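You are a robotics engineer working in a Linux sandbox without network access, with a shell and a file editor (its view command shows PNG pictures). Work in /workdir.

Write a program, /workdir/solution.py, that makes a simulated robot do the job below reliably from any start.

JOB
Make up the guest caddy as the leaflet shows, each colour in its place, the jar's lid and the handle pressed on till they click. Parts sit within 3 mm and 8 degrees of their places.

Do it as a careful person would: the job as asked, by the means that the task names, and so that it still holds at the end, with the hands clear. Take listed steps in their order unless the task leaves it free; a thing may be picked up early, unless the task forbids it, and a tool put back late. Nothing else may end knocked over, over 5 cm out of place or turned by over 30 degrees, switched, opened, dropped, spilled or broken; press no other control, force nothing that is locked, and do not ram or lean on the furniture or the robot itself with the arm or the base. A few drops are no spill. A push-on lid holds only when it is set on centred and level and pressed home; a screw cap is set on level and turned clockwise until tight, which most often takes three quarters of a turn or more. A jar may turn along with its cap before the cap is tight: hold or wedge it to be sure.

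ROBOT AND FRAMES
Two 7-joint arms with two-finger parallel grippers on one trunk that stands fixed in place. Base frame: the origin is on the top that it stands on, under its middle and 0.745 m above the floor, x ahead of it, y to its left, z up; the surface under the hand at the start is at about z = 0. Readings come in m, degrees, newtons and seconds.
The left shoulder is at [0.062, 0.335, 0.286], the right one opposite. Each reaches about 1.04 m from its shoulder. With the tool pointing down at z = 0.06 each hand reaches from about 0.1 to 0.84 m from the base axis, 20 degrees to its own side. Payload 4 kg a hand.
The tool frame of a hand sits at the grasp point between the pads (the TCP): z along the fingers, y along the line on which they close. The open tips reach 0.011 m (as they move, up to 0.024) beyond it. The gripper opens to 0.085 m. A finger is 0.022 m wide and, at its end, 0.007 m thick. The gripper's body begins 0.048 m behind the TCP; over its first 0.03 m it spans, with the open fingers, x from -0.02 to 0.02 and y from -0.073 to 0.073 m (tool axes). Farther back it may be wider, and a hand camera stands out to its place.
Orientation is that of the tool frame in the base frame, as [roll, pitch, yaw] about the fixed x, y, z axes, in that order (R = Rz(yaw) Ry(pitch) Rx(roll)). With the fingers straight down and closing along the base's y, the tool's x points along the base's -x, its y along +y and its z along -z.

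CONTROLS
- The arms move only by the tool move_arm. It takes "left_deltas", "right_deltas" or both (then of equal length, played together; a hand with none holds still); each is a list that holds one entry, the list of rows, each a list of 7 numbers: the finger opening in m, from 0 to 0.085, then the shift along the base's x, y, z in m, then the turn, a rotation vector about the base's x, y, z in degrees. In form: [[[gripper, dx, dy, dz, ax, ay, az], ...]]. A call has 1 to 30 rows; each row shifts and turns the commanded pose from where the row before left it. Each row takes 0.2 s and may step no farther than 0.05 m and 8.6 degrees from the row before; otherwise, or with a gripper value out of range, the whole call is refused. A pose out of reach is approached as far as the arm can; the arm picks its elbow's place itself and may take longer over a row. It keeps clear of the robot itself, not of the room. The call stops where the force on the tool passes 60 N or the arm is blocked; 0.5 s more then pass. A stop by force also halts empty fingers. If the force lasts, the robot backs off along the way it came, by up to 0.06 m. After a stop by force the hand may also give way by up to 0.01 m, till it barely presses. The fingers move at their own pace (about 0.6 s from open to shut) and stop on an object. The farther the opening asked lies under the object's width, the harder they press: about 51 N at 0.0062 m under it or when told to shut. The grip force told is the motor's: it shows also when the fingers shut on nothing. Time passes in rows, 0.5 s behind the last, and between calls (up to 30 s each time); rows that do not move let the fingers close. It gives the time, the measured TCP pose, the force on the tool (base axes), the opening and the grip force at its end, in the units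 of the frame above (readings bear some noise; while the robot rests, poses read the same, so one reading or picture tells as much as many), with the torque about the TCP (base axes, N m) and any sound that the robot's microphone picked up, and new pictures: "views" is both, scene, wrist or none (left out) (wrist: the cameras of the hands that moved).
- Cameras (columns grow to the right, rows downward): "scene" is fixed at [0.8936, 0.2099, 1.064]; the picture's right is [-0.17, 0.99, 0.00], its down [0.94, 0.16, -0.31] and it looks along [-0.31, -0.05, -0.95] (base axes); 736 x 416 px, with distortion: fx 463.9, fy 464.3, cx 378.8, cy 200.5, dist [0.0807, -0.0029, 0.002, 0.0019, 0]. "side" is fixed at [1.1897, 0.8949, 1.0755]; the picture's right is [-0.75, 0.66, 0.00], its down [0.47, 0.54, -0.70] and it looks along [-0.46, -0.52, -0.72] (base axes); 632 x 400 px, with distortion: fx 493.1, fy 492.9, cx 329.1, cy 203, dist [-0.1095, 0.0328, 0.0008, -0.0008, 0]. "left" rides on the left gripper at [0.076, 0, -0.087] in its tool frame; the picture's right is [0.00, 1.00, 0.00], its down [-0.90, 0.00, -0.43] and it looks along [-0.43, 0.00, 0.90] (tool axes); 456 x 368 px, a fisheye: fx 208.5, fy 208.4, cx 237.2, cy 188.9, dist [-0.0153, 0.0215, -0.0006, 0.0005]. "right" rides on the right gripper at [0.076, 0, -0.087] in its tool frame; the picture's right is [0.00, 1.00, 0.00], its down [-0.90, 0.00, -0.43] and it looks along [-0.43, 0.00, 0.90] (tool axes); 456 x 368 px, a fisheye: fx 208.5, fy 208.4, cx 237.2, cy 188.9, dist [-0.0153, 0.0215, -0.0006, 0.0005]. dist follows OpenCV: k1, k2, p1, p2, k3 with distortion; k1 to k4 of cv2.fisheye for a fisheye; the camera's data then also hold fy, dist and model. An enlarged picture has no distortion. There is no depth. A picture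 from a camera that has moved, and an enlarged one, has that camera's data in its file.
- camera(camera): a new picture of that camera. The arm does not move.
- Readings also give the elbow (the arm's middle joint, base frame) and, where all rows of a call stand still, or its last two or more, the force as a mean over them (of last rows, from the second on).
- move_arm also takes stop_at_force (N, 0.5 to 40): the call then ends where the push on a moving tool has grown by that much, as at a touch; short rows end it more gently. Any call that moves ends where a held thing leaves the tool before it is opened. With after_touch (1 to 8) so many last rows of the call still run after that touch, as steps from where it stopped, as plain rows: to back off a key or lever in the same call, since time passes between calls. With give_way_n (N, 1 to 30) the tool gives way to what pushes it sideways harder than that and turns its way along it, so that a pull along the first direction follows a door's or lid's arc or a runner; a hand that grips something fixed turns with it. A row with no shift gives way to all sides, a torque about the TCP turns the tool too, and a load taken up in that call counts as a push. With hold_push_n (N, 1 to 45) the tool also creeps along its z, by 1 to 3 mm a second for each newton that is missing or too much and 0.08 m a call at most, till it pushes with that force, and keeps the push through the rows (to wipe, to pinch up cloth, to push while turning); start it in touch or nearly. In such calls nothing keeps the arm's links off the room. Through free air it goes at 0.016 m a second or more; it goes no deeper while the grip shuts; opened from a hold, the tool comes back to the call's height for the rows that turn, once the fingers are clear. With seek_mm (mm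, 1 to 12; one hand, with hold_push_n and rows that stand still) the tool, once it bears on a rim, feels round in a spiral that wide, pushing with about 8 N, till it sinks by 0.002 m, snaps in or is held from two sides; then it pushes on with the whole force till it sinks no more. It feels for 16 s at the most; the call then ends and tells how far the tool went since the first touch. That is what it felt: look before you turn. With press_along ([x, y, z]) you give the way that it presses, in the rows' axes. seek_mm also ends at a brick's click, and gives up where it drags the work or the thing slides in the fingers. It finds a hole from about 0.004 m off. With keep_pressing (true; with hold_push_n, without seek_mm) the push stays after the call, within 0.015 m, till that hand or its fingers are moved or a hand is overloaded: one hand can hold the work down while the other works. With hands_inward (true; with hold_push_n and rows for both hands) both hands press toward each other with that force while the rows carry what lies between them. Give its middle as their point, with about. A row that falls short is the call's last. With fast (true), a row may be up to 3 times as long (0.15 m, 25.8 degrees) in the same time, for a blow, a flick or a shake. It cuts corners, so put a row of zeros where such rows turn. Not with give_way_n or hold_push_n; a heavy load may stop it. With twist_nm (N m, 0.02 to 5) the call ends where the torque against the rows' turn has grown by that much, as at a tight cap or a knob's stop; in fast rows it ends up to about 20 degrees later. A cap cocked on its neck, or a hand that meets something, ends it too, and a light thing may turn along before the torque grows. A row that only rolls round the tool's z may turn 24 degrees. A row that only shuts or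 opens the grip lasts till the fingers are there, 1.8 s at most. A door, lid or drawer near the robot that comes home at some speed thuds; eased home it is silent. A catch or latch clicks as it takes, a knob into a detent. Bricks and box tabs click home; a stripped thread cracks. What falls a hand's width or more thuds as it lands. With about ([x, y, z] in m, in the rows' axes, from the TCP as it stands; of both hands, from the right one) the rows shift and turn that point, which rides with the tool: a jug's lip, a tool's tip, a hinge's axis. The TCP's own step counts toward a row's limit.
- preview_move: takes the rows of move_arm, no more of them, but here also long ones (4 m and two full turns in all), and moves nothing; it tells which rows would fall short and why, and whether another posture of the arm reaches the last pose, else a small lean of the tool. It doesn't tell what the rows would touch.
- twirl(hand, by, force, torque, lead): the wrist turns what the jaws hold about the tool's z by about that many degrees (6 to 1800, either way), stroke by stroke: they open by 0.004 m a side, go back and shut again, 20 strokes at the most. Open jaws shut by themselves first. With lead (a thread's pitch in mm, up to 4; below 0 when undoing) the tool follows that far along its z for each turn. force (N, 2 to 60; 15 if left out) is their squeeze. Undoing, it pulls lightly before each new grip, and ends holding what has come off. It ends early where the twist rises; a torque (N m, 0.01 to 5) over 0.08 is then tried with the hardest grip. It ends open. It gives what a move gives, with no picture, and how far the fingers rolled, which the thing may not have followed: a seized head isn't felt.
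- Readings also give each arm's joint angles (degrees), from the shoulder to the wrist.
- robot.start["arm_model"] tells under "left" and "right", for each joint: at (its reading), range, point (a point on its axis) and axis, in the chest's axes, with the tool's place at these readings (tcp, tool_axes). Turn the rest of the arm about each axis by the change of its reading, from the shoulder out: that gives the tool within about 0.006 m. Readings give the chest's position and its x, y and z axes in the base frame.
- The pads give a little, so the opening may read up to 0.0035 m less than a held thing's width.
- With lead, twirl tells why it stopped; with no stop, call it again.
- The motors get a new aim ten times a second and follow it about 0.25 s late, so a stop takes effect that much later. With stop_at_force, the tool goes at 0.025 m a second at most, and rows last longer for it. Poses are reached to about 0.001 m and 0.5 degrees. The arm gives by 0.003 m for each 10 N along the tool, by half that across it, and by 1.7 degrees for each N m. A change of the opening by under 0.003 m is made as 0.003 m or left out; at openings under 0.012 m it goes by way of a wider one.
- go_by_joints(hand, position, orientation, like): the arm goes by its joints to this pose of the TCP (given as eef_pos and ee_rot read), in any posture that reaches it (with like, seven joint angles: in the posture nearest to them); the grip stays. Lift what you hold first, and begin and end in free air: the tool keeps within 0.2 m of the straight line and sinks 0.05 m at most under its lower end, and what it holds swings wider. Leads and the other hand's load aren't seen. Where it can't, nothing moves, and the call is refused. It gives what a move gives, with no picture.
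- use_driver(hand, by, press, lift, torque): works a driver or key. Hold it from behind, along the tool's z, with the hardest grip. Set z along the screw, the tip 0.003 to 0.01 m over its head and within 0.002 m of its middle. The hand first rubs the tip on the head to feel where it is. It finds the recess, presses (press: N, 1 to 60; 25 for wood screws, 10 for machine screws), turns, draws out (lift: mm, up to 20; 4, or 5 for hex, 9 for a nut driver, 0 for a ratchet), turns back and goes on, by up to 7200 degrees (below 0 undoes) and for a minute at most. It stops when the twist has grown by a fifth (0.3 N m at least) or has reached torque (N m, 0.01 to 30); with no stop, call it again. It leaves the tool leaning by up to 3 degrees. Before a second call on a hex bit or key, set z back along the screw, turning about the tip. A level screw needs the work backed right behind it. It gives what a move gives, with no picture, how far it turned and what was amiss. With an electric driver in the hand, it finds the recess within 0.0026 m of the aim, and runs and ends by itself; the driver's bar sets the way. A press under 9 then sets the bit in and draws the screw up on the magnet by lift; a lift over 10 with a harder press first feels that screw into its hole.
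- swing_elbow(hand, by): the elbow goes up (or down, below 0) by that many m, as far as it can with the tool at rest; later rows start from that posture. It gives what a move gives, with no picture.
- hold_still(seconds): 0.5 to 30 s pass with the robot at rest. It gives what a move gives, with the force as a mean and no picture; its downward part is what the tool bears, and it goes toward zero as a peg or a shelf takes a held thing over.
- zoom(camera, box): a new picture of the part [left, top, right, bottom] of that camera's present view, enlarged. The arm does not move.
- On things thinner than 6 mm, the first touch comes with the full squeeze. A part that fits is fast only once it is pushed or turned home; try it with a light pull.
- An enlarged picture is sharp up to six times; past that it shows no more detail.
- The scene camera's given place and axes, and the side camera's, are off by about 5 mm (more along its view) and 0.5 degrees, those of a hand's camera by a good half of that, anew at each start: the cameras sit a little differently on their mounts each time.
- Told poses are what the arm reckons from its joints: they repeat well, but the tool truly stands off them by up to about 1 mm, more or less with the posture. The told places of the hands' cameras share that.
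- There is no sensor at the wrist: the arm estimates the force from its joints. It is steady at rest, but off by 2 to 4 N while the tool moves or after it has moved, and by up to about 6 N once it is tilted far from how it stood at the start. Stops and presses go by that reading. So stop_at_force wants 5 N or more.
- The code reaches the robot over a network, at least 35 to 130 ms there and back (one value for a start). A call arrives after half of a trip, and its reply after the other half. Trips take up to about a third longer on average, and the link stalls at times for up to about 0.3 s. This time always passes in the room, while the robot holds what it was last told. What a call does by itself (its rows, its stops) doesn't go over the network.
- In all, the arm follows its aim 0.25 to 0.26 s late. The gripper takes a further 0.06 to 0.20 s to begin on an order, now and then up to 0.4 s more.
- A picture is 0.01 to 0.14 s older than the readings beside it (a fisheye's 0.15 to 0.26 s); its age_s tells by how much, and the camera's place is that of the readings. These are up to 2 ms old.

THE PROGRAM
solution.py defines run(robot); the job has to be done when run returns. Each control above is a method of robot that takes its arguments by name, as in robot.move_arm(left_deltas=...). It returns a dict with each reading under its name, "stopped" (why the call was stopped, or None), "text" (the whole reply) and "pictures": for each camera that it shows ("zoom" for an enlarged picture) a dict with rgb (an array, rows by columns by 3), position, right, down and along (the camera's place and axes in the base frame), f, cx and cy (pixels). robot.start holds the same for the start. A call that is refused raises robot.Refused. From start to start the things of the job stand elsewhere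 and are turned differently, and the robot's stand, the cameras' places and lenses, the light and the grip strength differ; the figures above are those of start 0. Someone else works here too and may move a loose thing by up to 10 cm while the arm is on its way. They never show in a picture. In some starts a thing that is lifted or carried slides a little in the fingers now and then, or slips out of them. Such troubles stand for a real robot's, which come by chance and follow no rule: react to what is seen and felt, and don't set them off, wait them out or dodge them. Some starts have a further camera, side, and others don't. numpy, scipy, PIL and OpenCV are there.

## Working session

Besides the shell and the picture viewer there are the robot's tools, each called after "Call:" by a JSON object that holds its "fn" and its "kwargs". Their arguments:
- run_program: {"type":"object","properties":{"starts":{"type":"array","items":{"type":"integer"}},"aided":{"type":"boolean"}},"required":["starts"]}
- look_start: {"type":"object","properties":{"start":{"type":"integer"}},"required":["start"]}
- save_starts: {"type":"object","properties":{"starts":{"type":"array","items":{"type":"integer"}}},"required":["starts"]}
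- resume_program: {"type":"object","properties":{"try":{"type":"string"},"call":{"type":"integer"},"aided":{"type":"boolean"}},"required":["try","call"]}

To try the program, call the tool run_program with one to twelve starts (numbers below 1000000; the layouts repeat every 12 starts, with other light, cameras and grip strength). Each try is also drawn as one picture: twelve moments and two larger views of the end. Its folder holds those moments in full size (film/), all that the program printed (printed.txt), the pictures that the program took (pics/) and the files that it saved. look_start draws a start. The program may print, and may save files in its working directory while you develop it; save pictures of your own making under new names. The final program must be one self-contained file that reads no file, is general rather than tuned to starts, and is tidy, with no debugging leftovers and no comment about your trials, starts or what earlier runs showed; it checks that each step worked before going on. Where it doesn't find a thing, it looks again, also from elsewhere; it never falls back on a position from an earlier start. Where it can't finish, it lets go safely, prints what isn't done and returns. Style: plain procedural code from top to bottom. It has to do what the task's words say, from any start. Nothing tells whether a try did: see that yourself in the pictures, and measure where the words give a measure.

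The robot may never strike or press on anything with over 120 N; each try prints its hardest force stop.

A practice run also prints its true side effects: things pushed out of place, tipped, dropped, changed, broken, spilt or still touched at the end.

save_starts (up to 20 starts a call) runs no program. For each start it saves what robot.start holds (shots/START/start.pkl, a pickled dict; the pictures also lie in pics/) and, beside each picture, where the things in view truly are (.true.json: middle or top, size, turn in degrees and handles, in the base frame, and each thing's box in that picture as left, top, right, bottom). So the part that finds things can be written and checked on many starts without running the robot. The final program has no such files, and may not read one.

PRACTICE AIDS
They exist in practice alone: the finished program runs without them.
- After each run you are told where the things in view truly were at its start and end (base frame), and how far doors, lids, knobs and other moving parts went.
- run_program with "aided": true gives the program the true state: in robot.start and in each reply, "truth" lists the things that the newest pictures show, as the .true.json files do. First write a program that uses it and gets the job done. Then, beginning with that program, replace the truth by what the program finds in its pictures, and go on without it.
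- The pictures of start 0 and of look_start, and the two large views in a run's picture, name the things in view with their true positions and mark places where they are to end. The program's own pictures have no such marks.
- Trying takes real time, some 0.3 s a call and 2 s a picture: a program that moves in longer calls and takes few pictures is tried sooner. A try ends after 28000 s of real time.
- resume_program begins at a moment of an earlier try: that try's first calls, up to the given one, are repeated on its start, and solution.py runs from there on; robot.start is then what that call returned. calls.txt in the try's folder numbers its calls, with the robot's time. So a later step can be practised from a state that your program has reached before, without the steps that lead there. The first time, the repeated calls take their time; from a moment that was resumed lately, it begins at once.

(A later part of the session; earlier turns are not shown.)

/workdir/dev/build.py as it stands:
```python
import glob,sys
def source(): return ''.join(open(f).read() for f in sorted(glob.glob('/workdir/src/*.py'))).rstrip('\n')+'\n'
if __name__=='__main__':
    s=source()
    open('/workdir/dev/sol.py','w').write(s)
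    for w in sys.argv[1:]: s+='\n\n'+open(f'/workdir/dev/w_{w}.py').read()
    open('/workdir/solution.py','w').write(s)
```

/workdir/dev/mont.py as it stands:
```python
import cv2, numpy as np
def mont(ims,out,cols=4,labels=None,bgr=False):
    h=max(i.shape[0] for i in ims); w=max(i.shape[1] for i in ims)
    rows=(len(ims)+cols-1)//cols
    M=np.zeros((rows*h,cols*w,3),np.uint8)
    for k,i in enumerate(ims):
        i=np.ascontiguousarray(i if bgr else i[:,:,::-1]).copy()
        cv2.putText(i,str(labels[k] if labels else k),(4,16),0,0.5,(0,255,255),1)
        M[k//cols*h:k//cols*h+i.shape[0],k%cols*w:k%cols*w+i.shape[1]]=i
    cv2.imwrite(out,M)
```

```bash
cd /workdir && cat src/40_plan*
```

```text
# ---------------------------------------------------------------- choosing a grasp

# Headings of the jaws in a part's frame: closing along its x, along its y, or any way.
ALONG_X, ALONG_Y, ANY_WAY = (90, 270), (0, 180), range(0, 360, 15)

# Ways to take a part from its top, the better first: the headings of the jaws, the width between
# them, and where the finger tips' middle lies: y and z (mm).
GRIPS = {
    "long divider": [(ALONG_X, 6, y, 13) for y in (0, -15, 15, -52, 52)],
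    "short divider": [(ALONG_X, 6, s * y, z) for y, z in ((19, 13), (28, 13), (45, 20)) for s in (-1, 1)],
    "bottle block": [(*across, 0, z) for z in (22, 32, 35.5) for across in ((ALONG_X, 58), (ALONG_Y, 82))],
    "brush block": [(across, 58, 0, z) for z in (22, 32, 35.5) for across in (ALONG_X, ALONG_Y)],
    "dish": [(*across, 0, z) for z in (22, 32, 35.5) for across in ((ALONG_Y, 82), (ALONG_X, 58))],
    "bottle": [(ANY_WAY, 27, 0, 37), (ANY_WAY, 27, 0, 47), (ANY_WAY, 22, 0, 68)],
    "brush": [(ALONG_Y, 9.2, 0, 106)],
    "jar": [(ANY_WAY, 56, 0, z) for z in (32, 45.5)],
    "lid": [(ANY_WAY, 55, 0, 2.5)],
    "soap": [(*across, 0, z) for across in ((ALONG_X, 40), (ALONG_Y, 62)) for z in (7.5, 9.5)],
    "carton": [(ALONG_X, 55, 0, 50), (ALONG_X, 55, 0, 57), (ALONG_Y, 40, 0, 55)],
    "handle": [(ALONG_X, 18, 0, z) for z in (109, 115)],
}
BAR = 126

# Heights over a part's underside at which the finger tips are clear of what stands round its place (mm).
# A part that is held lower is let go there, well inside its place, and slides the last bit.
WALLS = {"bottle block": [35.5], "brush block": [35.5], "dish": [35.5], "jar": [35.5, 45.5], "bottle": [46]}


def first_plan(plans):
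    return next(filter(None, plans), None)


def symmetries(kind):
    return [frame(yaw=yaw) for yaw in range(0, 360, 15 if kind in ROUND else 360 if kind == "brush" else 180)]


def grasps(part, lean):
    """The tool's poses in the part's frame, leaning by that much to either side, each with its width and rank.

    The tool leans about the jaws' line, but about the bar on the handle.
    """
    for rank, (headings, width, y, z) in enumerate(GRIPS[part.kind]):
        z = max(z, (z if part.kind == "bottle" and width < 27 else 2.3) + 11 * np.sin(lean * DEG))
        pivot, axis = (BAR, 0) if part.kind == "handle" else (z, 1)
        for heading, side in product(headings, {lean, -lean}):
            tool = frame(0, y * MM, pivot * MM, heading) @ turned(1, 180) @ turned(axis, side)
            yield backed(tool, tip_of(width * MM) - (pivot - z) * MM), width * MM, rank


def side_grasps(part):
    """Like grasps, but from the side, for a slim part that lies: across a shaft or on a divider's edges."""
    if part.kind == "brush":
        upward = np.degrees(np.arctan2(part.pose[2, 1], part.pose[2, 0]))
        spots = [(frame(0, 0, z * MM, upward + spin), rank + abs(spin) / 30) for rank, z in enumerate((45, 25, 62))
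                 for spin in (0, -15, 15, -30, 30)]
        width, rolls, depths, leans = 0.01, (0, 180), (0.009, 0.0037), (0, -25, 25)
    elif part.kind == "handle":
        spots = [(frame(0, y * MM, 0.125, yaw), abs(y) / 80) for y in (-75, 75, -100, 100) for yaw in (0, 180)]
        width, rolls, depths, leans = 0.008, (90, 270), (0.009, 0.005), (0,)
    else:
        end, middle = bounds(SHAPES[part.kind])[1][1], middle_of(part)
        spots = [(frame(yaw=yaw) @ frame(0, s * share * end, 0.017), rank) for rank, share in enumerate((0.8, 0.67, 0.55))
                 for s in (-1, 1) for yaw in (0, 180)]
        slope = np.clip(90 - tilt_of(part.pose), -22, 22)
        depths = 0.009, np.clip(middle[2] - ground_under(middle) - 1.3 * MM, MM, 0.008)
        width, rolls, leans = 0.034, (90, 270), (0, slope, -slope) if abs(slope) > 6 else (0,)
    for (spot_, rank), roll, depth, lean in product(spots, rolls, depths, leans):
        tips = spot_ @ turned(1, lean - 90) @ frame(yaw=roll)
        yield backed(tips, tip_of(width) - depth), width, rank / 2 + abs(lean) / 25 + (depth < 0.009) / 2


def upper_faces(part):
    """Frames in a compact part's middle with z upward out of one of its faces and y along a span that fits the jaws.

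    Each comes with the part's half sizes along its axes.
    """
    middle, half = bounds(SHAPES[part.kind])
    round_ = part.kind in ROUND
    upward = np.degrees(np.arctan2(part.pose[2, 1], part.pose[2, 0]))
    spins = (0,) if not round_ else (upward,) if 45 < tilt_of(part.pose) < 135 else (0, 30, 60)
    for spin, turn in product(spins, Rotation.create_group("O")):
        face, sizes = frame(*middle, spin) @ twist(np.r_[0, 0, 0, turn.as_rotvec()]), np.abs(turn.inv().apply(half))
        if (part.pose @ face)[2, 2] > 0.65 and sizes[1] < 0.0415 and not (round_ and abs(face[2, 1]) > 0.5):
            yield face, sizes


def face_grasps(face, sizes, lean):
    """Like grasps, but from that face, and no deeper than the pads are long."""
    width, (sin, cos) = np.ceil(2 * sizes[1] / MM - 0.05) * MM, np.abs(turned(2, lean)[1, :2])
    depth = min(sizes[0] * sin + sizes[2] * cos, sizes[2] / cos + 0.015)
    return [(backed(face @ turned(1, 180 + lean), tip_of(width) - min(beyond, 0.036 - depth)), width, rank / 2)
            for rank, beyond in enumerate((0.008, 0.002, -0.005))]


def skin(shape):
    """Points all over the surface of a model's solid pieces."""
    found = []
    for piece in filter(extent, shape):
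        middle, half = extent(piece)
        points = np.random.default_rng(0).uniform(-1, 1, (1200, 3))
        size = np.abs(points).max(1)
        if piece[0] in ("rod", "drum"):
            size = np.maximum(size, np.linalg.norm(np.delete(points, piece[4], 1), axis=1))
        found.append(middle + half * points / size[:, None])
    return np.vstack(found)


def rough_grasps(part, lean):
    """Like grasps, but any by which the jaws would meet the part from opposite sides, however it lies."""
    points = carry(part.pose, skin(SHAPES[part.kind]))
    anchors = [carry(part.pose, middle + share * half * (half == half.max()))
               for middle, half in filter(None, map(extent, SHAPES[part.kind])) for share in (0, -0.7, 0.7)]
    for anchor, yaw, axis, side in product(anchors, range(0, 180, 15), (0, 1) if lean else (0,), {lean, -lean}):
        tips = frame(*anchor, yaw) @ turned(1, 180) @ turned(axis, side)
        x, y, z = carry(inverse(tips), points).T
        for depth in (0.009, 0.003, -0.006, -0.015):
            between = (np.abs(x) < 0.011) & (np.abs(y) < 0.06) & (z < depth)
            if between.sum() < 10:
                break
            low, high = y[between].min(), y[between].max()
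            first, second = (np.c_[x, z][between & (np.abs(y - end) < MM)].mean(0) for end in (low, high))
            skew = np.linalg.norm(first - second) / (high - low)
            bite = min(min(0.011 - abs(aside), depth - ahead) for aside, ahead in (first, second))
            tool = tips @ frame(0, (low + high) / 2, depth - tip_of(min(high - low, OPEN)))
            if high - low < 0.075 and skew < 0.7 and bite > 1.5 * MM and clearance(tool, high - low, high - low + 6 * MM, points) > MM:
                rank = 8 * skew + 0.012 / bite + lean / 30 + (high - low + np.linalg.norm(anchor - middle_of(part))) / 0.04
                yield from ((inverse(part.pose) @ tool @ frame(yaw=roll), high - low, rank) for roll in (0, 180))


def clearance(tool, width, opening, points):
    """The least gap between the points and the room that the hand sweeps on its way to that pose.

    A gap ahead of the hand counts fourfold, as the way in is watched by force.
    """
    tool = tool @ frame(z=tip_of(width) - tip_of(opening))
    local = tool[:3, :3].T @ (points - tool[:3, 3]).T
    x, y, z = local[:, (np.abs(local[0]) < 0.11) & (np.abs(local[1]) < 0.09) & (local[2] < tip_of(opening) + 3 * MM)]
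    least = 0.01
    for _, middle, half in gripper_shape(opening):
        aside = np.maximum(np.abs(x - middle[0]) - half[0], np.abs(y - middle[1]) - half[1])
        least = np.maximum(aside, 4 * (z - middle[2] - half[2])).min(initial=least)
        low = carry(tool, middle)[2] - np.abs(tool[2, :3]) @ half
        if low < 0.03:
            least = min(least, 4 * (low - ground_under(carry(tool, middle))))
    return least


def ease(hand, tool, width, opening, points):
    """How well the hand can work at a pose: above 0 if it can, and higher with room and reach to spare."""
    wound = abs(wrist_turn(hand, tool) + 180)
    if tool[2, 2] > -0.6 or wound > 160 or not (reaches(hand, tool) and reaches(hand, raised(tool, 0.06))):
        return -1.0
    gap = min(clearance(tool, width, opening, points) / MM, (leaflet_gap(hand, tool) - 0.055) / MM / 4)
    if gap < 0.3:
        return -1.0
    return 3 + min(gap, 5) - max(0, stretch(hand, tool) - 0.6) * 10 - max(0, wound - 110) / 60 - wound / 1000


def release_opening(width):
    return float(np.clip(width + 5 * MM, 0.013, OPEN))


def failures(part, hand, tool):
    """How often that hand has failed with the part at about that pose."""
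    return sum(hand == other and np.linalg.norm((tool - pose)[:3, 3]) < 0.008 and abs(tool[:3, 1] @ pose[:3, 1]) > 0.94
               and tool[:3, 2] @ pose[:3, 2] > 0.98 for other, pose in part.failed)


def ways_to_take(part, pose, choices, hands):
    """Those of the grasps with which one of the hands can take the part at that pose, but for those that failed twice."""
    points, ways = obstacles(part), []
    for hand, (grasp, width, rank) in product(hands, choices):
        failed = failures(part, hand, pose @ grasp)
        for opening in sorted({min(OPEN, width + 13 * MM), min(OPEN, width + 6 * MM)}, reverse=True):
            taking = ease(hand, pose @ grasp, width, opening, points)
            if taking > 0 and failed < 2:
                ways.append(SimpleNamespace(part=part, pose=pose, hand=hand, grasp=grasp, width=width, opening=opening,
                                            rank=rank + 1.5 * failed, taking=taking + 150 * (opening - width)))
    return ways


def best_plan(ways, goals, purpose):
    """The best pair of a way to take a part and a goal to put it at, or None."""
    points, best, known = ways and obstacles(ways[0].part, True), None, {}
    for way in ways:
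        tips = carry(way.grasp, (0, 0, tip_of(way.width)))[2]
        for goal, wall in product(goals, WALLS.get(way.part.kind, [0]) if purpose == "place" else [0]):
            slide = max(0, wall * MM - tips)
            tool = raised(goal @ way.grasp, slide)
            key = (way.hand, way.width, *np.rint(tool[:3].ravel() * 5000).astype(int))
            if key not in known:
                known[key] = ease(way.hand, tool, way.width, release_opening(way.width), points)
                known[key] /= 1 + failures(way.part, way.hand, tool)
            merit = min(way.taking, known[key] + 2) + 0.3 * (way.taking + known[key]) - way.rank - 30 * slide
            merit += (way.hand == state.working) / 2 - np.linalg.norm(turn_between(way.pose, goal)) / 150
            if known[key] > 0 and (not best or merit > best.merit):
                best = SimpleNamespace(**vars(way), goal=goal, slide=slide, merit=merit, purpose=purpose)
    return best


def goal_of(part):
    """Where a part is to be, given where the thing that takes it is."""
    if not part.host:
        return state.tray @ part.place
    return (part.host.pose if part.host.done else goal_of(part.host)) @ part.place


def direct_plan(part, pose, hands=HANDS):
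    """A way to bring the part straight to its place. The handle is taken aslant, or its bar hides its legs from the camera."""
    goals = [goal_of(part) @ turn for turn in symmetries(part.kind)]
    leans = (15, 30, 45, 0) if part.kind == "handle" else (0,)
    return first_plan(best_plan(ways_to_take(part, pose, list(grasps(part, lean)), hands), goals, "place") for lean in leans)


def free_spots(part, attitude=np.eye(4)):
    """Poses for the part on the mat with room round them, the best first and well apart."""
    handle = state.parts[-1]
    kept_free = [] if handle.stand is None else [top_points(SHAPES["handle"], handle.stand)]
    near, rest = cKDTree(np.vstack([obstacles(part, True), *kept_free])[:, :2]), lying(part.kind, attitude)
    x, y = np.meshgrid(np.arange(-0.11, 0.13, 0.02), np.arange(-0.38, 0.39, 0.02))
    footprint = top_points(SHAPES[part.kind], rest, 7 * MM)
    spots = []
    for yaw in (0,) if part.kind in ROUND and tilt_of(attitude) < 45 else (0, 90, 45, 135):
        points = np.c_[x.ravel(), y.ravel(), 0 * x.ravel()][:, None] + carry(frame(yaw=yaw), footprint)
        on_mat = (np.abs(points[..., :2] - (0.005, 0)) < (0.143, 0.404)).all(2)
        in_tray = (np.abs(points[..., :2]) < (0.08, 0.14)).all(2)
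        room = near.query(carry(state.tray, points)[..., :2])[0].min(1) * (on_mat & ~in_tray).all(1)
        spots += [(min(r, 0.04) - 0.03 * np.hypot(a, b) - 0.2 * max(0, a - 0.06), a, b, yaw) for r, a, b in zip(room, x.flat, y.flat) if r > 0.01]
    chosen = []
    for _, a, b, yaw in sorted(spots, reverse=True):
        if all(np.hypot(a - other[0], b - other[1]) > 0.035 or yaw != other[3] for other in chosen):
            chosen.append((a, b, 0, yaw))
    return [state.tray @ frame(*spot_) @ rest for spot_ in chosen]


def rests(part):
    """Poses in which the part can be left standing: in its own stand, or free on the mat if it stands by itself."""
    stand = [] if part.stand is None else [part.stand]
    return stand if part.kind in ("brush", "handle") else stand + free_spots(part)


def rest_plan(ways, rest):
    kind = "bottle" if ways[0].part.kind == "brush" else ways[0].part.kind
    return best_plan(ways, [rest @ turn for turn in symmetries(kind)], "rest")


def ferry_plan(part, hands=HANDS, shunned=(), berth=0.0):
    """A way to stand the part upright where a hand can take it from to its place, giving the shunned points that berth."""
    for lean in (0, 15, 30, 45)[part.kind == "handle":]:
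        ways = sorted(ways_to_take(part, part.pose, list(grasps(part, lean)), hands), key=lambda way: way.rank - way.taking)
        places = [rest for rest in (rests(part) if ways else [])
                  if (np.linalg.norm((rest - part.pose)[:3, 3]) > 0.01 or tilt_of(part.pose) > 10)
                  and all(np.linalg.norm(rest[:2, 3] - point[:2]) > berth for point in shunned)
                  and any(stretch(way.hand, raised(rest, 0.1) @ turned(1, 180)) < 0.85 for way in ways)]
        for rest in places[:60]:
            plan = rest_plan(ways[:40], rest)
            if plan and plan.merit > 5 and direct_plan(part, plan.goal):
                return plan
    return None


def offering_way(hand, part, grasp, inward):
    """The poses by which a hand turns from pointing down till it holds the part upright out to the other, or None.

    It ends pointing that many degrees inward from straight ahead.
    """
    side = np.sign(SHOULDER[hand][1])
    tool = frame(yaw=-side * inward - np.degrees(np.arctan2(grasp[1, 2], grasp[0, 2]))) @ grasp
    tool[:3, 3] = 0.42, -0.12 * side, max(0.29, 0.37 - sum(bounds(SHAPES[part.kind]))[2] + grasp[2, 3])
    down = Rotation.align_vectors([-UP], [tool[:3, 2]])[0].as_rotvec(degrees=True)
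    poses = [stepped(tool, share * np.r_[0, 0.15 * side, 0, down]) for share in np.linspace(1, 0, 10)]
    return poses if all(reaches(hand, pose) and leaflet_gap(hand, pose) > 0.075 for pose in poses) else None


def taking_over_plan(part):
    """How the working hand can take the part from the other one. A divider is set down, to be taken afresh."""
    taker = [state.working]
    return "divider" in part.kind and ferry_plan(part, taker) or direct_plan(part, part.pose, taker)


def supposing(parts, working, planner, **changes):
    """What the planner would come up with after those changes to the parts, with that hand at work."""
    before, worked = [vars(part).copy() for part in parts], state.working
    for part in parts:
        vars(part).update(changes)
    state.working = working
    plan = planner()
    for part, values in zip(parts, before):
        vars(part).update(values)
    state.working = worked
    return plan


def side_ways(part):
    """The ways to take a slim part that lies, the better first."""
    ways = ways_to_take(part, part.pose, list(side_grasps(part)), HANDS)
    return sorted(ways, key=lambda way: way.rank - way.taking + 3 * (way.hand == placing_hand(part)))


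def offer_plan(part):
    """A way to take a slim part that lies, so that the other hand can then take it from its top."""
    for way, inward in product(side_ways(part)[:8], (90, 110, 70)):
        poses, in_hand = offering_way(way.hand, part, way.grasp, inward), inverse(way.grasp)
        if poses and supposing([part], other_hand(way.hand), lambda: taking_over_plan(part), hand=way.hand, width=way.width,
                               in_hand=in_hand, pose=poses[-1] @ in_hand):
            return SimpleNamespace(**vars(way), merit=way.taking, purpose="offer", inward=inward)
    return None


def either_way(part, rest):
    """A resting pose, and the same turned end for end."""
    middle = frame(*carry(rest, bounds(SHAPES[part.kind])[0]))
    return [middle @ frame(yaw=yaw) @ inverse(middle) @ rest for yaw in (0, 180)]


def turning_moves(part):
    """The ways to take a tipped compact part by an upper face, each with the attitude in which to leave it.

    A part need only be rolled well past its balance and drops the rest of the way, so a pose comes
    with each: that in which it is let go, in the frame in which it will rest. The better moves come first.
    """
    moves = []
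    for (face, sizes), lean in product(upper_faces(part), (0, 25, -25, 45, -45)):
        ways = ways_to_take(part, part.pose, face_grasps(face, sizes, lean), HANDS)
        for roll in (0, 52, -52, 70, -70, 90, -90):
            side = np.sign(roll)
            if ways and abs(lean + roll) < 53 and not 0 < abs(roll) < np.degrees(np.arctan2(sizes[0], sizes[2])) + 14:
                attitude, edge = turned(1, 90 * side) @ inverse(face), face @ frame(side * sizes[0], 0, -sizes[2])
                upright = abs(attitude[2, 2]) if "block" in part.kind else attitude[2, 2]
                merit = max(way.taking - way.rank for way in ways) - (abs(lean) + abs(lean + roll)) / 40 + 20 * upright
                moves.append((merit, ways, upright > 0.9, attitude, edge @ turned(1, roll - 90 * side) @ inverse(edge)))
    return [move[1:] for move in sorted(moves, key=lambda move: -move[0])]


def turning_plan(part):
    """A way to roll a tipped compact part upright, or to move it so that it can then be stood upright.

    Failing that, any such move to a pose that it has not had yet.
    """
    fallback = None
    for ways, upright, attitude, release in turning_moves(part)[:24]:
        places = [rest for spot_ in free_spots(part, attitude)[:16] for rest in either_way(part, spot_)]
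        places = [rest for rest in places if all(np.abs(rest - pose).max() > 0.03 for pose in part.visited)]
        for group in [places] if upright else [[rest] for rest in places]:
            plan = best_plan(ways, [rest @ release for rest in group], "rest")
            if plan and plan.merit > 5:
                fallback = fallback or plan
                if upright or supposing([part], plan.hand, lambda: ferry_plan(part), pose=group[0]):
                    return plan
    return fallback


def placing_hand(part):
    return min(HANDS, key=lambda hand: np.linalg.norm(goal_of(part)[:3, 3] - SHOULDER[hand]))


def flat_attitude(part):
    """The attitude nearest to its present one in which a tipped part lies still."""
    up, half = part.pose[2, :3], bounds(SHAPES[part.kind])[1]
    if part.kind == "brush" or part.kind in ROUND and abs(up[2]) < 0.7 * (part.kind != "lid"):
        up = up * (1, 1, 0)
    else:
        up = up * (np.arange(3) == np.abs(up / (half ** 2 if part.kind in STANDS else 1)).argmax())
    along = np.eye(3)[np.argmax(half * (up == 0))]
    return twist(np.r_[0, 0, 0, Rotation.align_vectors([UP, (0, 1, 0)], [up, along], [np.inf, 1])[0].as_rotvec()])


def laying_plan(part, ways, purpose="rest"):
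    """A way to lay the part on free mat: a slim one where the hand that is not to place it can take it up for the other."""
    giver, fallback = other_hand(placing_hand(part)), None
    for way in sorted(ways, key=lambda way: way.rank - way.taking)[:3]:
        for attitude in (flat_attitude(part), turned(1, 180) @ inverse(way.grasp)):
            spots = sorted(free_spots(part, attitude), key=lambda spot_: stretch(giver, frame(*spot_[:2, 3]) @ turned(1, 180)) > 0.66)
            for plan in filter(None, (best_plan([way], either_way(part, spot_), purpose) for spot_ in spots[:12])):
                if part.kind not in STANDS or supposing([part], giver, lambda: offer_plan(part), pose=plan.goal):
                    return plan
                fallback = fallback or plan
    return fallback


def overhung(part):
    """Whether the handle would be in the way of lifting the part."""
    handle = state.parts[-1]
    if handle is part or handle.pose is None:
        return False
    own, over = top_points(SHAPES[part.kind], part.pose), top_points(SHAPES["handle"], handle.pose)
    return cKDTree(own[:, :2]).query(over[over[:, 2] > own[:, 2].max() + 0.01, :2])[0].min(initial=1) < 0.004


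def own_plan(part):
    """The next move with the part itself toward its place, the simplest first."""
    if overhung(part):
        return None
    plan = direct_plan(part, part.pose) or ferry_plan(part)
    if part.kind in STANDS:
        return plan or offer_plan(part) or laying_plan(part, side_ways(part))
    return plan or (turning_plan(part) if tilt_of(part.pose) > 10 else None)


def salvage_plan(part):
    """A way to get a part that lies awkwardly onto free mat, by any grasp. A carton would not bear that."""
    if overhung(part) or part.kind == "carton":
        return None
    choices = [choice for lean in (0, 20, 40) for choice in rough_grasps(part, lean)]
    return laying_plan(part, ways_to_take(part, part.pose, choices, HANDS), "salvage")


def nudging_plan(part):
    """A way to push a slim part that lies in a narrow place along its length, with shut fingers, to where it can be taken."""
    half = bounds(SHAPES[part.kind])[1]
    _, across, along = (part.pose[:3, :3] * half).T[np.argsort(half)]
    if part.kind not in STANDS or part.kind == "handle" or tilt_of(part.pose) < 45 or abs(along[2]) > 0.2 * half.max():
        return None
    points = obstacles(part)
    for length, axis in product((0.05, 0.08), (along, -along)):
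        lane = frame(*middle_of(part) + axis, np.degrees(np.arctan2(axis[1], axis[0])))
        x, y, z = carry(inverse(lane), points).T
        goal, push = frame(*length * lane[:3, 0]) @ part.pose, (length + 0.006) * lane[:3, 0]
        if np.any((x > 0) & (x < length) & (np.abs(y) < max(np.median(half) - 7 * MM, 7 * MM)) & (z > -3 * MM)):
            continue
        backs = middle_of(part) - axis - 0.017 * lane[:3, 0] + np.outer((0, 0.6, -0.6), across)
        for back, hand, yaw in product(backs, HANDS, range(0, 360, 90)):
            tool = pointing_down(*back[:2], max(back[2] - 5 * MM, ground_under(back) + MM) + tip_of(0), yaw_of(lane) + yaw)
            if all(ease(hand, frame(*share * push) @ tool, 0, 0, points) > 0 for share in np.linspace(0, 1, 5)):
                if supposing([part], hand, lambda: own_plan(part), pose=goal):
                    return SimpleNamespace(part=part, hand=hand, tool=tool, push=push, goal=goal, purpose="nudge")
                break
    return None


def clearing_plan(part, planner):
    """A way to stand elsewhere one of the neighbours that keep the planner from a plan for the part.

    The handle stands nowhere but on its stands or loosely in its sockets.
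    """
    def works_without(absent):
        return supposing(absent, state.working, lambda: planner(part), pose=None)

    points = middle_of(part), goal_of(part)[:3, 3]
    loose = [other for other in state.parts if other is not part and other.pose is not None and not other.done]
    gaps = [cKDTree(top_points(SHAPES[other.kind], other.pose)[:, :2]).query(np.array(points)[:, :2])[0].min() for other in loose]
    blocking = [loose[k] for k in np.argsort(gaps)[4::-1] if gaps[k] < 0.2]
    if not blocking or not works_without(blocking):
        return None
    for other in blocking.copy():
        rest = [kept for kept in blocking if kept is not other]
        blocking = rest if rest and works_without(rest) else blocking
    return first_plan(ferry_plan(other) or direct_plan(other, other.pose) if other.kind == "handle" else
                      ferry_plan(other, HANDS, points, berth) for berth in (0.13, 0.085) for other in blocking)


def next_plan(part):
    return (own_plan(part) or clearing_plan(part, own_plan) or salvage_plan(part) or clearing_plan(part, salvage_plan)
            or nudging_plan(part) or clearing_plan(part, nudging_plan))
```

```bash
cd /workdir && sed -n 1,135p src/10_shapes.py; cat dev/w_stress.py; cat dev/t40.py
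```

```text
"""Makes up the guest caddy in the order of its leaflet.

Every part has a small model of its edges. The parts are found by colour, measured by fitting
the model to enlarged pictures, measured again in the hand, and lowered in under force watch.
The tray's frame has its origin on the mat under the tray's middle, x toward the front row,
y along the tray. A part's frame has its origin in the middle of its underside.
"""
from contextlib import suppress
from functools import cache
from itertools import accumulate, product
from types import SimpleNamespace

import cv2
import numpy as np
from scipy.ndimage import map_coordinates
from scipy.optimize import least_squares
from scipy.spatial import cKDTree
from scipy.spatial.transform import Rotation

MM = 0.001
DEG = np.pi / 180
UP = np.array([0.0, 0.0, 1.0])
HANDS = ("left", "right")
SHOULDER = {"left": np.array([0.062, 0.335, 0.286]), "right": np.array([0.062, -0.335, 0.286])}
UPPER_ARM, FOREARM, HAND_LENGTH = 0.421, 0.314, 0.307
ARM_REACH = 0.705
OPEN = 0.085
MAT_Z = 0.012
FLOOR = 6

state = SimpleNamespace()


class Stuck(Exception):
    """The job cannot go on."""


# ---------------------------------------------------------------- frames

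def frame(x=0.0, y=0.0, z=0.0, yaw=0.0):
    pose = np.eye(4)
    pose[:3, :3] = Rotation.from_euler("z", yaw, degrees=True).as_matrix()
    pose[:3, 3] = x, y, z
    return pose


def twist(six):
    """The pose that shifts by six[:3] and turns by the rotation vector six[3:]."""
    pose = np.eye(4)
    pose[:3, :3] = Rotation.from_rotvec(six[3:]).as_matrix()
    pose[:3, 3] = six[:3]
    return pose


def turned(axis, degrees):
    return twist(np.r_[0, 0, 0, np.eye(3)[axis] * degrees * DEG])


def inverse(pose):
    return np.linalg.inv(pose)


def carry(pose, points):
    return np.asarray(points) @ pose[:3, :3].T + pose[:3, 3]


def raised(pose, height):
    return frame(z=height) @ pose


def backed(pose, distance):
    return pose @ frame(z=-distance)


def yaw_of(pose):
    """Heading of a pose, taken from its y axis, which is level for parts and tools alike."""
    return np.degrees(np.arctan2(-pose[0, 1], pose[1, 1]))


def tilt_of(pose):
    return np.degrees(np.arccos(np.clip(pose[2, 2], -1, 1)))


def turn_between(start, end):
    return Rotation.from_matrix(end[:3, :3] @ start[:3, :3].T).as_rotvec(degrees=True)


def pointing_down(x, y, z, yaw):
    return frame(x, y, z, yaw) @ turned(1, 180)


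# ---------------------------------------------------------------- models, in mm

def block(middle, half, edges=True):
    return ("box" if edges else "mass", np.array(middle) * MM, np.array(half) * MM)


def rod(middle, radius, half, axis=2, ends=False):
    return ("drum" if ends else "rod", np.array(middle) * MM, radius * MM, half * MM, axis)


def line(start, end):
    return ("line", np.array(start) * MM, np.array(end) * MM)


def ring(middle, radius):
    return ("ring", np.array(middle) * MM, radius * MM)


def rectangle(a, b, z):
    return [edge for s in (-1, 1) for edge in (line((s * a, -b, z), (s * a, b, z)),
                                               line((-a, s * b, z), (a, s * b, z)))]


def tray_shape():
    shape = rectangle(73, 130, 32) + rectangle(64.2, 121.1, 32) + rectangle(64.2, 121.2, FLOOR - 0.3)
    for s in (-1, 1):
        shape += [block((s * 68.6, 0, 16), (4.4, 130, 16), False),
                  block((0, s * 125.5, 16), (73, 4.5, 16), False),
                  rod((0, s * 137.5, 18), 7.55, 12.5), ring((0, s * 137.5, 32.5), 7.55),
                  ring((0, s * 137.5, 32.5), 5.5), ring((0, s * 137.5, 30.4), 4.4)]
        for side in (-3.7, 3.7):
            shape.append(line((side, s * 121, 32), (side, s * 125, 32)))
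            shape += [line((s * 64.2, y + side, 32), (s * 68.2, y + side, 32)) for y in (-33, 33)]
    return shape


def divider_shape(half_length, notches, low, high):
    shape = [block((0, 0, 17), (3, half_length, 16.8))]
    for y in [notch + side for notch in notches for side in (-3.5, 3.5)]:
        shape += [line((x, y, low), (x, y, high)) for x in (-3, 3)]
        shape += [line((-3, y, z), (3, y, z)) for z in (low, high)]
    return shape


import random
RATE = 0.25
RATES = {}
FORCE = {}
_R = SimpleNamespace(armed=None, rng=None, truth=[], n={})
_carry_out = carry_out
def carry_out(plan):
    _R.rng = _R.rng or random.Random(float(state.tray[0, 3]))
    rate = RATES.get(plan.part.kind, RATE) / (1 + 3 * _R.n.get(plan.part.name, 0))
    _R.armed = (_R.rng.random() < .3 and 'lift' or 'travel') if _R.rng.random() < rate else None
    if FORCE.get(plan.part.name) and plan.purpose == 'place': _R.armed = FORCE[plan.part.name].pop(0)
    try: _carry_out(plan)
    finally: _R.armed = None
def _drop(hand, steps):
    part = load_of(hand); _R.armed = None; _R.n[part.name] = _R.n.get(part.name, 0) + 1
    w = state.opening[hand]; wide = min(OPEN, part.width + .012)
    rows = [[float(w if k < len(steps) - 2 else wide), *map(float, s)] for k, s in enumerate(steps)] + [[float(wide)] + [0.] * 6]
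    ask('move_arm', **{hand + '_deltas': [rows[-30:]]}, views='none'); pause(hand); pause(hand); note('DROP', part.name)
    return 'the held thing left the tool'
_follow, _draw = follow, draw
def follow(hand, poses):
    if _R.armed == 'travel' and load_of(hand):
        path = list(accumulate(spaced([tool_pose(hand), *poses]), stepped, initial=tool_pose(hand)))
        k = _R.rng.randint(2, len(path)); j = max(1, k - 8)
        if j > 1 and _follow(hand, path[1:j]): return state.now['stopped']
        return _drop(hand, spaced([tool_pose(hand), *path[j:k]]))
    return _follow(hand, poses)
def draw(hand, shift):
    if isinstance(_R.armed, tuple) and load_of(hand):
        _draw(hand, shift); _draw(hand, state.tray[:3, :3] @ np.array(_R.armed))
        return _drop(hand, np.zeros((2, 6)))
    if _R.armed == 'lift' and load_of(hand):
        return _drop(hand, np.tile(np.r_[shift, 0, 0, 0] / 6, (6, 1)))
    return _draw(hand, shift)
_ask = ask
_NAMES = {'green': 'shampoo', 'yellow': 'conditioner', 'blue': 'body wash', 'pink': 'lotion', 'orange': 'bath cap', 'teal': 'travel tooth', 'red': 'travel tooth', 'lavender': 'lavender', 'slate': 'toothbrush block'}
def ask(control, **k):
    _ask(control, **k)
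    if control in ('zoom', 'camera') and state.now.get('truth'): _R.truth = (_R.truth + list(state.now['truth']))[-80:]
_find_again = find_again
def find_again(part):
    _R.truth = []
    _find_again(part)
    key = _NAMES.get(part.colour) or ('nail' if part.kind == 'carton' else part.kind)
    seen = {(tuple(t.get('centre', ())), t.get('tilt'), t.get('yaw')) for t in _R.truth if key in t['name']}
    if part.pose is not None: seen = sorted(seen, key=lambda t: np.linalg.norm(t[0] - middle_of(part)))[:1]
    for c, tilt, yaw in seen: note('   TRUE', part.name, carry(inverse(state.tray), c) / MM, 'tilt', tilt, part.pose is not None and ('tilt', round(tilt_of(part.pose)), 'miss', ((middle_of(part) - c) / MM).round(1)))
_step2 = do_step
def do_step(part):
    if part.host and not part.host.done or getattr(part, 'gave_up', 0): return
    try: _step2(part)
    except Stuck as e:
        if str(e) == 'stop': raise
        note('FAILED', part.name, e); print('FAILED', e); part.gave_up = 1
        pickle.dump({k: v for k, v in vars(state).items() if k not in ('robot', 'now')}, open(f'failed_{state.parts.index(part):02d}.pkl', 'wb'))
        if 'divider' in part.kind: raise
from ld import *
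from mont import mont
P=load_state('048_start72',18)
for p in state.parts[:-1]:
    p.pose=goal_of(p); p.done=True
R='047_start72'; ims=[]
for name,cam in (('967_zoom','left'),('979_zoom','left'),('987_zoom','left'),('1000_zoom','left'),('1003_zoom','left'),('1050_zoom','left'),('984_zoom','scene'),('1090_zoom','scene')):
    v=load_view(R,name,cam,.018 if name[0]=='1' else .031); t=time.time(); best=[]
    for x,y in product(np.arange(-.06,.021,.01),(0,)):
        mv=state.tray@frame(x,y)@inverse(state.tray)
        cover=[(s,mv@p) for s,p in standing_models()[1:-1]]
        best.append(fit(SHAPES['tray'],mv@state.tray,[v],(7,7,3,.5,.5,3),cover=cover))
    pose,s=max(best,key=lambda f:f[1]); print(name,np.round([b[1] for b in best],2),tp(pose),round(time.time()-t,1))
    items=[(SHAPES['tray'],pose)]
    if cam=='left':
        tool=v.told@inverse(state.seat[cam]); print('   tool',tp(tool))
        h=P['handle']
        if name[0]=='9':
            hp,s=fit(SHAPES['handle'],h.pose,[v],(6,6,6,3,3,3)); print('   handle',s,tp(hp)); g=inverse(tool)@hp
        else:
            grasp=[c[0] for c in grasps(h,15) if c[2]==0]
            grasp=min(grasp,key=lambda g:np.linalg.norm(turn_between(h.pose@g,tool)))
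            before=tool@inverse(grasp); pivot=tool.copy(); pivot[:3,3]=carry(before,(0,0,BAR*MM))
            fs=[(*fit(SHAPES['handle'],pivot@turned(0,r)@inverse(pivot)@before,[v],(3,2,20,7,6,1.5),pivot),r) for r in range(-75,76,15)]
            hp,s,r=max(fs,key=lambda f:f[1]); print('   handle',np.round([f[1] for f in fs],2),r,step_between(np.eye(4),inverse(pivot)@hp@inverse(before)@pivot)/(MM,MM,MM,1,1,1))
        items.append((SHAPES['handle'],hp))
    ims.append(cv2.resize(dbg.draw(sol,v,items,1),(456,456)))
cv2.imwrite('a.png',np.vstack([np.hstack(ims[:4]),np.hstack(ims[4:])])[:,:,::-1])
```

```bash
cd /workdir && sed -n 135,215p src/10_shapes.py; cat dev/w_log.py; cat dev/ld.py; cat src/20_vision.py | sed -n 1,194p | grep -n "^def " 
```

```text
def holder_shape(half_length, hole_y, hole_radius):
    holes = [ring((0, s * hole_y, 21.95 + end * (22.05 - depth)), hole_radius + 1.2 - depth)
             for s, end, depth in product((-1, 1), (-1, 1), (0, 1.2))]
    return [block((0, 0, 21.9), (28.75, half_length, 21.8))] + holes


def soap_shape(radius=6.5):
    core = np.array([19.8, 30.8, 10.8]) - radius
    shape = []
    for k in range(3):
        u, v = np.eye(3)[(k + 1) % 3], np.eye(3)[(k + 2) % 3]
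        shape.append(block((0, 0, 10.8), core + radius * np.eye(3)[k], False))
        shape += [rod((a * u + b * v) * core + (0, 0, 10.8), radius, core[k], k) for a in (-1, 1) for b in (-1, 1)]
    return shape


def handle_shape():
    shape = [rod((0, 0, 125.6), 8.9, 49.7, 1, True)]
    for s in (-1, 1):
        shape += [rod((0, s * 137.4, 53), 3.8, 53), rod((0, s * 85, 125.8), 3.7, 35, 1),
                  block((0, s * 130, 116), (4, 10, 10), False)]
    return shape


SHAPES = {
    "tray": tray_shape(),
    "long divider": divider_shape(124.4, (-33, 33), 17, 33.8),
    "short divider": divider_shape(67.4, (0,), 0.1, 17),
    "bottle block": holder_shape(40.85, 20.65, 14.1),
    "brush block": holder_shape(28.5, 15, 5.5),
    "dish": [block((0, 0, 22), (28.5, 40.6, 21.7))],
    "bottle": [rod((0, 0, 31.7), 13.6, 31.1, 2, True), rod((0, 0, 75.4), 10.9, 7.9, 2, True),
               rod((0, 0, 65), 10, 3)],
    "brush": [rod((0, 0, 48), 4.9, 48), block((0, 0, 114.7), (2.3, 4.7, 13)),
              block((6.5, 0, 116.6), (4.15, 4.15, 10.1))],
    "jar": [rod((0, 0, 25.6), 27.75, 25.4, 2, True), rod((0, 0, 54.7), 24.55, 3.8),
            ring((0, 0, 58.5), 24.55), ring((0, 0, 58.5), 22.5)],
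    "lid": [rod((0, 0, 6.6), 27.45, 6.5, 2, True), ring((0, 0, 14.9), 26), ring((0, 0, 0.1), 24.8)],
    "soap": soap_shape(),
    "carton": [block((0, 0, 35), (27.35, 19.85, 34.8))],
    "handle": handle_shape(),
}

RECESS = [block((0, 0, 22), (28.5, 40.6, 21.7), False)] + rectangle(23, 34.2, 43.6)

# What holds a part where it first stands, and stays there.
STANDS = {
    "tray": [block((a * 70, b * 126, 6), (12, 14, 6)) for a in (-1, 1) for b in (-1, 1)],
    "long divider": [block((0, s * 92, 6), (9.5, 7, 6)) for s in (-1, 1)],
    "short divider": [block((0, s * 47, 6), (9.5, 7, 6)) for s in (-1, 1)],
    "brush": [rod((0, 0, 15), 11, 15)],
    "handle": [rod((0, s * 137.5, 13), 10, 13) for s in (-1, 1)],
}


# Points on the slope behind the mat that the leaflet stays behind, in the tray's frame.
LEAFLET = cKDTree([(-0.157 - 0.11 * rise, y, 0.3 * rise - MAT_Z)
                   for rise in np.linspace(0, 1, 60) for y in np.linspace(-0.3, 0.3, 75)])


def tip_of(opening):
    """How far the finger tips reach beyond the TCP: they swing on an arc."""
    return np.sqrt(0.0575 ** 2 - (0.037 - (0.0854 - opening) / 2) ** 2) - 0.033


@cache
def gripper_shape(opening):
    """Boxes round the fingers, knuckles, body, camera and wrist, in the tool's frame."""
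    pad, tip = opening / MM / 2, tip_of(opening) / MM
    spans = [(-20, 20, -65, 65, -90, -52), (-40, 40, -40, 40, -150, -63),
             (40, 100, -24, 24, -125, -72), (-48, 48, -48, 48, -320, -130)]
    for low, high, depth, x in ((0, 13, 7.5, 11), (13, 24, 11, 11), (24, 38, 17, 14), (38, 62, 32, 20)):
        inner = pad + (3 if low >= 38 else 0)
        spans += [(-x, x, *sorted((s * inner, s * (pad + depth))), tip - high, tip - low) for s in (-1, 1)]
    spans = np.array(spans, float)
    return [block((s[::2] + s[1::2]) / 2, (s[1::2] - s[::2]) / 2, False) for s in spans]


def extent(piece):
    """Middle and half sizes of the box round a solid piece of a model; None for a mere edge."""
import sys, os, pickle, time, traceback
sys.path.insert(0, '/workdir/dev')
import dbg
cv2.setNumThreads(1)
np.set_printoptions(precision=2, suppress=True, linewidth=200)
_S = SimpleNamespace(calls=0, pics=0, f=None, t0=time.time(), part='')
def note(*a):
    if _S.f is None: _S.f = open('log.txt', 'w')
    print(f'[{_S.calls}]', *[round(float(x), 4) if isinstance(x, (float, np.floating)) else x for x in a], file=_S.f, flush=True)
_KNOWN = ('time', 'left', 'right', 'chest')
class _Proxy:
    def __init__(s, r): s.r = r; s.start = r.start; s.Refused = r.Refused
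    def __getattr__(s, n):
        def call(**k):
            o = getattr(s.r, n)(**k); _S.calls += 1
            if n not in ('zoom', 'camera', 'preview_move'):
                extra = [l for l in o['text'].split('\n') if not l.startswith(_KNOWN)]
                extra = [l.split('; the commanded')[0].replace('the force on the tool changed by as much as was asked', 'touch') for l in extra]
                if extra: note('  !', n, extra)
                for h in HANDS:
                    if getattr(state, 'tray', None) is not None:
                        e = np.array(o[h + '_elbow']); p = np.eye(4); p[:3, :3] = Rotation.from_euler('xyz', o[h + '_ee_rot'], degrees=True).as_matrix(); p[:3, 3] = o[h + '_eef_pos']
                        t = np.linspace(0, 1, 15)[:, None]; pts = np.vstack([SHOULDER[h] + t * (e - SHOULDER[h]), e + t * (wrist_of(p) - e)])
                        d = LEAFLET.query(carry(inverse(state.tray), pts))[0].min()
                        if d < .06: note('  arm near leaflet', h, d, o[h + '_joint angles'])
            return o
        return call
_fit = fit
def fit(shape, pose, views, doubt, axes=None, cover=()):
    T, s = _fit(shape, pose, views, doubt, axes, cover)
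    chain = []; fr = sys._getframe(1)
    while fr and len(chain) < 8: chain.append(fr.f_code.co_name); fr = fr.f_back
    chain = [c for c in chain if c not in ('judge', 'examine', 'look_closely', '<genexpr>', '<listcomp>', 'best_of')]
    if len(views) == 1 and chain[0] not in ('search', 'notice_moves', 'see_tray', 'true_hand_camera'):
        name = [k for k, v in SHAPES.items() if v is shape] or ['?']
        who = chain[0]
        os.makedirs('fits', exist_ok=True); _S.pics += 1
        me = SimpleNamespace(outline=outline, carry=carry, inverse=inverse, in_sight=in_sight, project=project)
        cv2.imwrite(f'fits/{_S.pics:03d}.jpg', dbg.draw(me, views[0], [(shape, T)], 1, cover)[:, :, ::-1])
        v = views[0]; pickle.dump((name[0], pose, {**vars(v), 'soft': None, 'lens': {**v.lens, 'rgb': cv2.imencode('.png', np.asarray(v.lens['rgb']))[1]}}, doubt, axes, cover, T), open(f'fits/{_S.pics:03d}.pkl', 'wb'))
        d = step_between(np.eye(4), inverse(axes) @ T @ inverse(pose) @ axes) if axes is not None else step_between(inverse(state.tray) @ pose, inverse(state.tray) @ T)
        note('   fit', _S.pics, who, name[0], round(s, 2), d / (MM, MM, MM, 1, 1, 1))
    return T, s
_step = do_step
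def do_step(part):
    if not RESUME or state.parts.index(part) >= int(RESUME.split('state_')[1][:2]): pickle.dump({k: v for k, v in vars(state).items() if k not in ('robot', 'now')}, open(f'state_{state.parts.index(part):02d}_call{_S.calls}.pkl', 'wb'))
    if RESUME and state.parts.index(part) < int(RESUME.split('state_')[1][:2]): return
    if ONLY and state.parts.index(part) not in ONLY: return
    if state.parts.index(part) >= STOP: raise Stuck('stop')
    note('STEP', part.name, 't', state.now['time'], 'real', round(time.time() - _S.t0))
    _step(part)
def dump(tag, part, views, *rest):
    _S.dumps = getattr(_S, 'dumps', 0) + 1
    V = [{**vars(v), 'soft': None, 'lens': {**v.lens, 'rgb': cv2.imencode('.png', np.asarray(v.lens['rgb']))[1]}} for v in views]
    pickle.dump(({k: v for k, v in vars(state).items() if k not in ('robot', 'now')}, part.name, V, rest), open(f'{tag}_{_S.dumps}.pkl', 'wb'))
    note('dump', tag, _S.dumps, part.name)
STOP = 99
ONLY = None
RESUME = None
_run = run
def run(robot):
    global survey
    if RESUME:
        saved = pickle.load(open(RESUME, 'rb'))
        first = pickle.load(open(os.path.dirname(RESUME) + '/first.pkl', 'rb'))
        now = dict(robot.start); p = _Proxy(robot); p.start = first; _S.calls = int(RESUME.split('call')[1][:-4]); pickle.dump(first, open('first.pkl', 'wb'))
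        def survey():
            fresh = state.parts
            vars(state).update(saved); state.now = first | now
            for a, b in zip(state.parts, fresh):
                a.place, a.colour = b.place, b.colour
                for k, v in vars(b).items(): vars(a).setdefault(k, v)
    else:
        p = _Proxy(robot); pickle.dump(dict(robot.start), open('first.pkl', 'wb'))
    try: _run(p)
    except Exception:
        note(traceback.format_exc()); raise
    finally: note('END real', round(time.time() - _S.t0))
from sol import *
import sol,pickle,glob,sys,json,dbg,time
np.set_printoptions(precision=2,suppress=True,linewidth=200)
sol.note=lambda *a:print(*a)
def load_state(run,k):
    f=glob.glob(f'/workdir/runs/{run}/state_{k:02d}_*.pkl')[0]
    vars(state).update(pickle.load(open(f,'rb'))); state.now=pickle.load(open(f'/workdir/runs/{run}/first.pkl','rb'))
    for a,b in zip(state.parts,list_parts()):
        for k,v in vars(b).items(): vars(a).setdefault(k,v)
        a.colour=b.colour
    vars(state).setdefault('drag',np.eye(4))
    return {p.name:p for p in state.parts}
def load_view(run,name,camera,width=0.085):
    pic=json.load(open(f'/workdir/runs/{run}/pics/{name}.json')); pic['rgb']=cv2.imread(f'/workdir/runs/{run}/pics/{name}.png')[:,:,::-1].copy()
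    v=make_view(camera,pic)
    v.hands=[(gripper_shape(width),v.told@inverse(state.seat[camera]),camera)] if camera in HANDS else []
    return v
def tp(P): return step_between(np.eye(4),inverse(state.tray)@P)/(MM,MM,MM,1,1,1)
def load_round(run,k,tag='round'):
    st,name,V,rest=pickle.load(open(f'/workdir/runs/{run}/{tag}_{k}.pkl','rb'))
    vars(state).update(st); state.now=pickle.load(open(f'/workdir/runs/{run}/first.pkl','rb')); views=[]; vars(state).setdefault('drag',np.eye(4))
    for a,b in zip(state.parts,list_parts()):
        for k,v in vars(b).items(): vars(a).setdefault(k,v)
        a.colour=b.colour
    for v in V:
        v=SimpleNamespace(**v); v.lens['rgb']=cv2.imdecode(v.lens['rgb'],1); v.soft=cv2.GaussianBlur(16*np.sqrt(np.asarray(v.lens['rgb'],np.float32)+8),(0,0),.8); views.append(v)
    return next(p for p in state.parts if p.name==name),views,rest
def pt(six): return state.tray@stepped(np.eye(4),np.array(six)*(MM,MM,MM,1,1,1))
4:def told_pose(picture):
11:def arm_models(hand):
19:def make_view(camera, picture):
29:def project(lens, pose, points):
48:def pixels_at(view, image, points):
54:def in_sight(view, points, cover=()):
69:def showing(shape, pose, view, cover):
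75:def ask(control, **arguments):
82:def look(camera):
87:def look_at(camera, points):
102:def box_round(shape, pose, margin):
112:def edge_profiles(shape, pose, views, reach, cover):
142:def fit(shape, pose, views, doubt, axes=None, cover=()):
```

```bash
cd /workdir/dev && diff -r ../src src_bak11 && echo same; python3 build.py log >/dev/null; cp final_047.py ../solution.py; timeout 500 python3 t40.py 2>&1 | tail -30
```

```text
same
967_zoom [0.55 0.39 0.33 0.24 0.55 0.78 0.94 0.86 0.6 ] [-0.07 -0.8   0.41 -0.02 -0.01  0.03] 1.3
   tool [-105.43   -0.13  194.24  119.16 -119.2   -15.51]
   handle 0.9278350515463918 [-122.75   -0.92   -0.81   -0.04   -0.2     0.07]
979_zoom [0.56 0.41 0.36 0.27 0.44 0.53 0.95 0.76 0.71] [ 0.26 -0.53 -0.11  0.   -0.03 -0.1 ] 1.4
   tool [-121.22   43.25  198.72  123.05 -130.97    0.12]
   handle 0.8794326241134752 [-122.76   -1.2    -0.64   -0.31   -2.83    0.1 ]
987_zoom [0.43 0.49 0.3  0.32 0.73 0.87 0.87 0.83 0.5 ] [-1.9  -0.78  0.35 -0.02  0.    0.72] 1.2
   tool [-116.11   -1.29  195.88  121.1  -120.98  -12.73]
   handle 0.8808290155440415 [-123.48   -1.51    0.44   -0.1    -2.36    0.07]
1000_zoom [0.89 0.91 0.6  0.61 0.38 0.42 0.21 0.39 0.49] [-51.86   2.86   0.21  -0.02   0.    -1.78] 1.3
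   tool [   5.38    1.13  187.75  120.29 -119.15  -15.03]
   handle [0.52 0.62 0.94 0.61 0.9  0.75 0.61 0.65 0.66 0.75 0.91] -45 [ -0.65  -0.66   9.74 -42.47   0.96   0.84]
1003_zoom [0.77 0.77 0.59 0.41 0.35 0.39 0.47 0.21 0.39] [-55.27   2.44   0.2   -0.    -0.01  -0.69] 1.3
   tool [-123.33   -2.83  195.7  -127.48  125.64    2.04]
   handle [0.6  0.64 0.87 0.67 0.84 0.68 0.57 0.58 0.48 0.72 0.88] 75 [-0.3  -0.5   9.77 75.24  1.9  -0.97]
1050_zoom [0.86 0.82 0.65 0.48 0.45 0.47 0.39 0.24 0.38] [-53.59   2.71   0.1    0.01  -0.01  -1.24] 1.3
   tool [-123.46   -5.54  190.69 -125.55  123.15    0.6 ]
   handle [0.69 0.69 0.66 0.63 0.84 0.43 0.76 0.82 0.63 0.62 0.56] -15 [ -0.54  -0.89   9.47 -16.27   4.48   0.77]
984_zoom [0.54 0.56 0.41 0.58 0.75 0.73 0.91 0.87 0.68] [ 0.63  0.09  0.07  0.    0.01 -0.18] 1.9
1090_zoom [0.91 0.91 0.75 0.62 0.58 0.46 0.32 0.38 0.46] [-52.33   2.99   0.17  -0.02   0.    -1.65] 1.3
```

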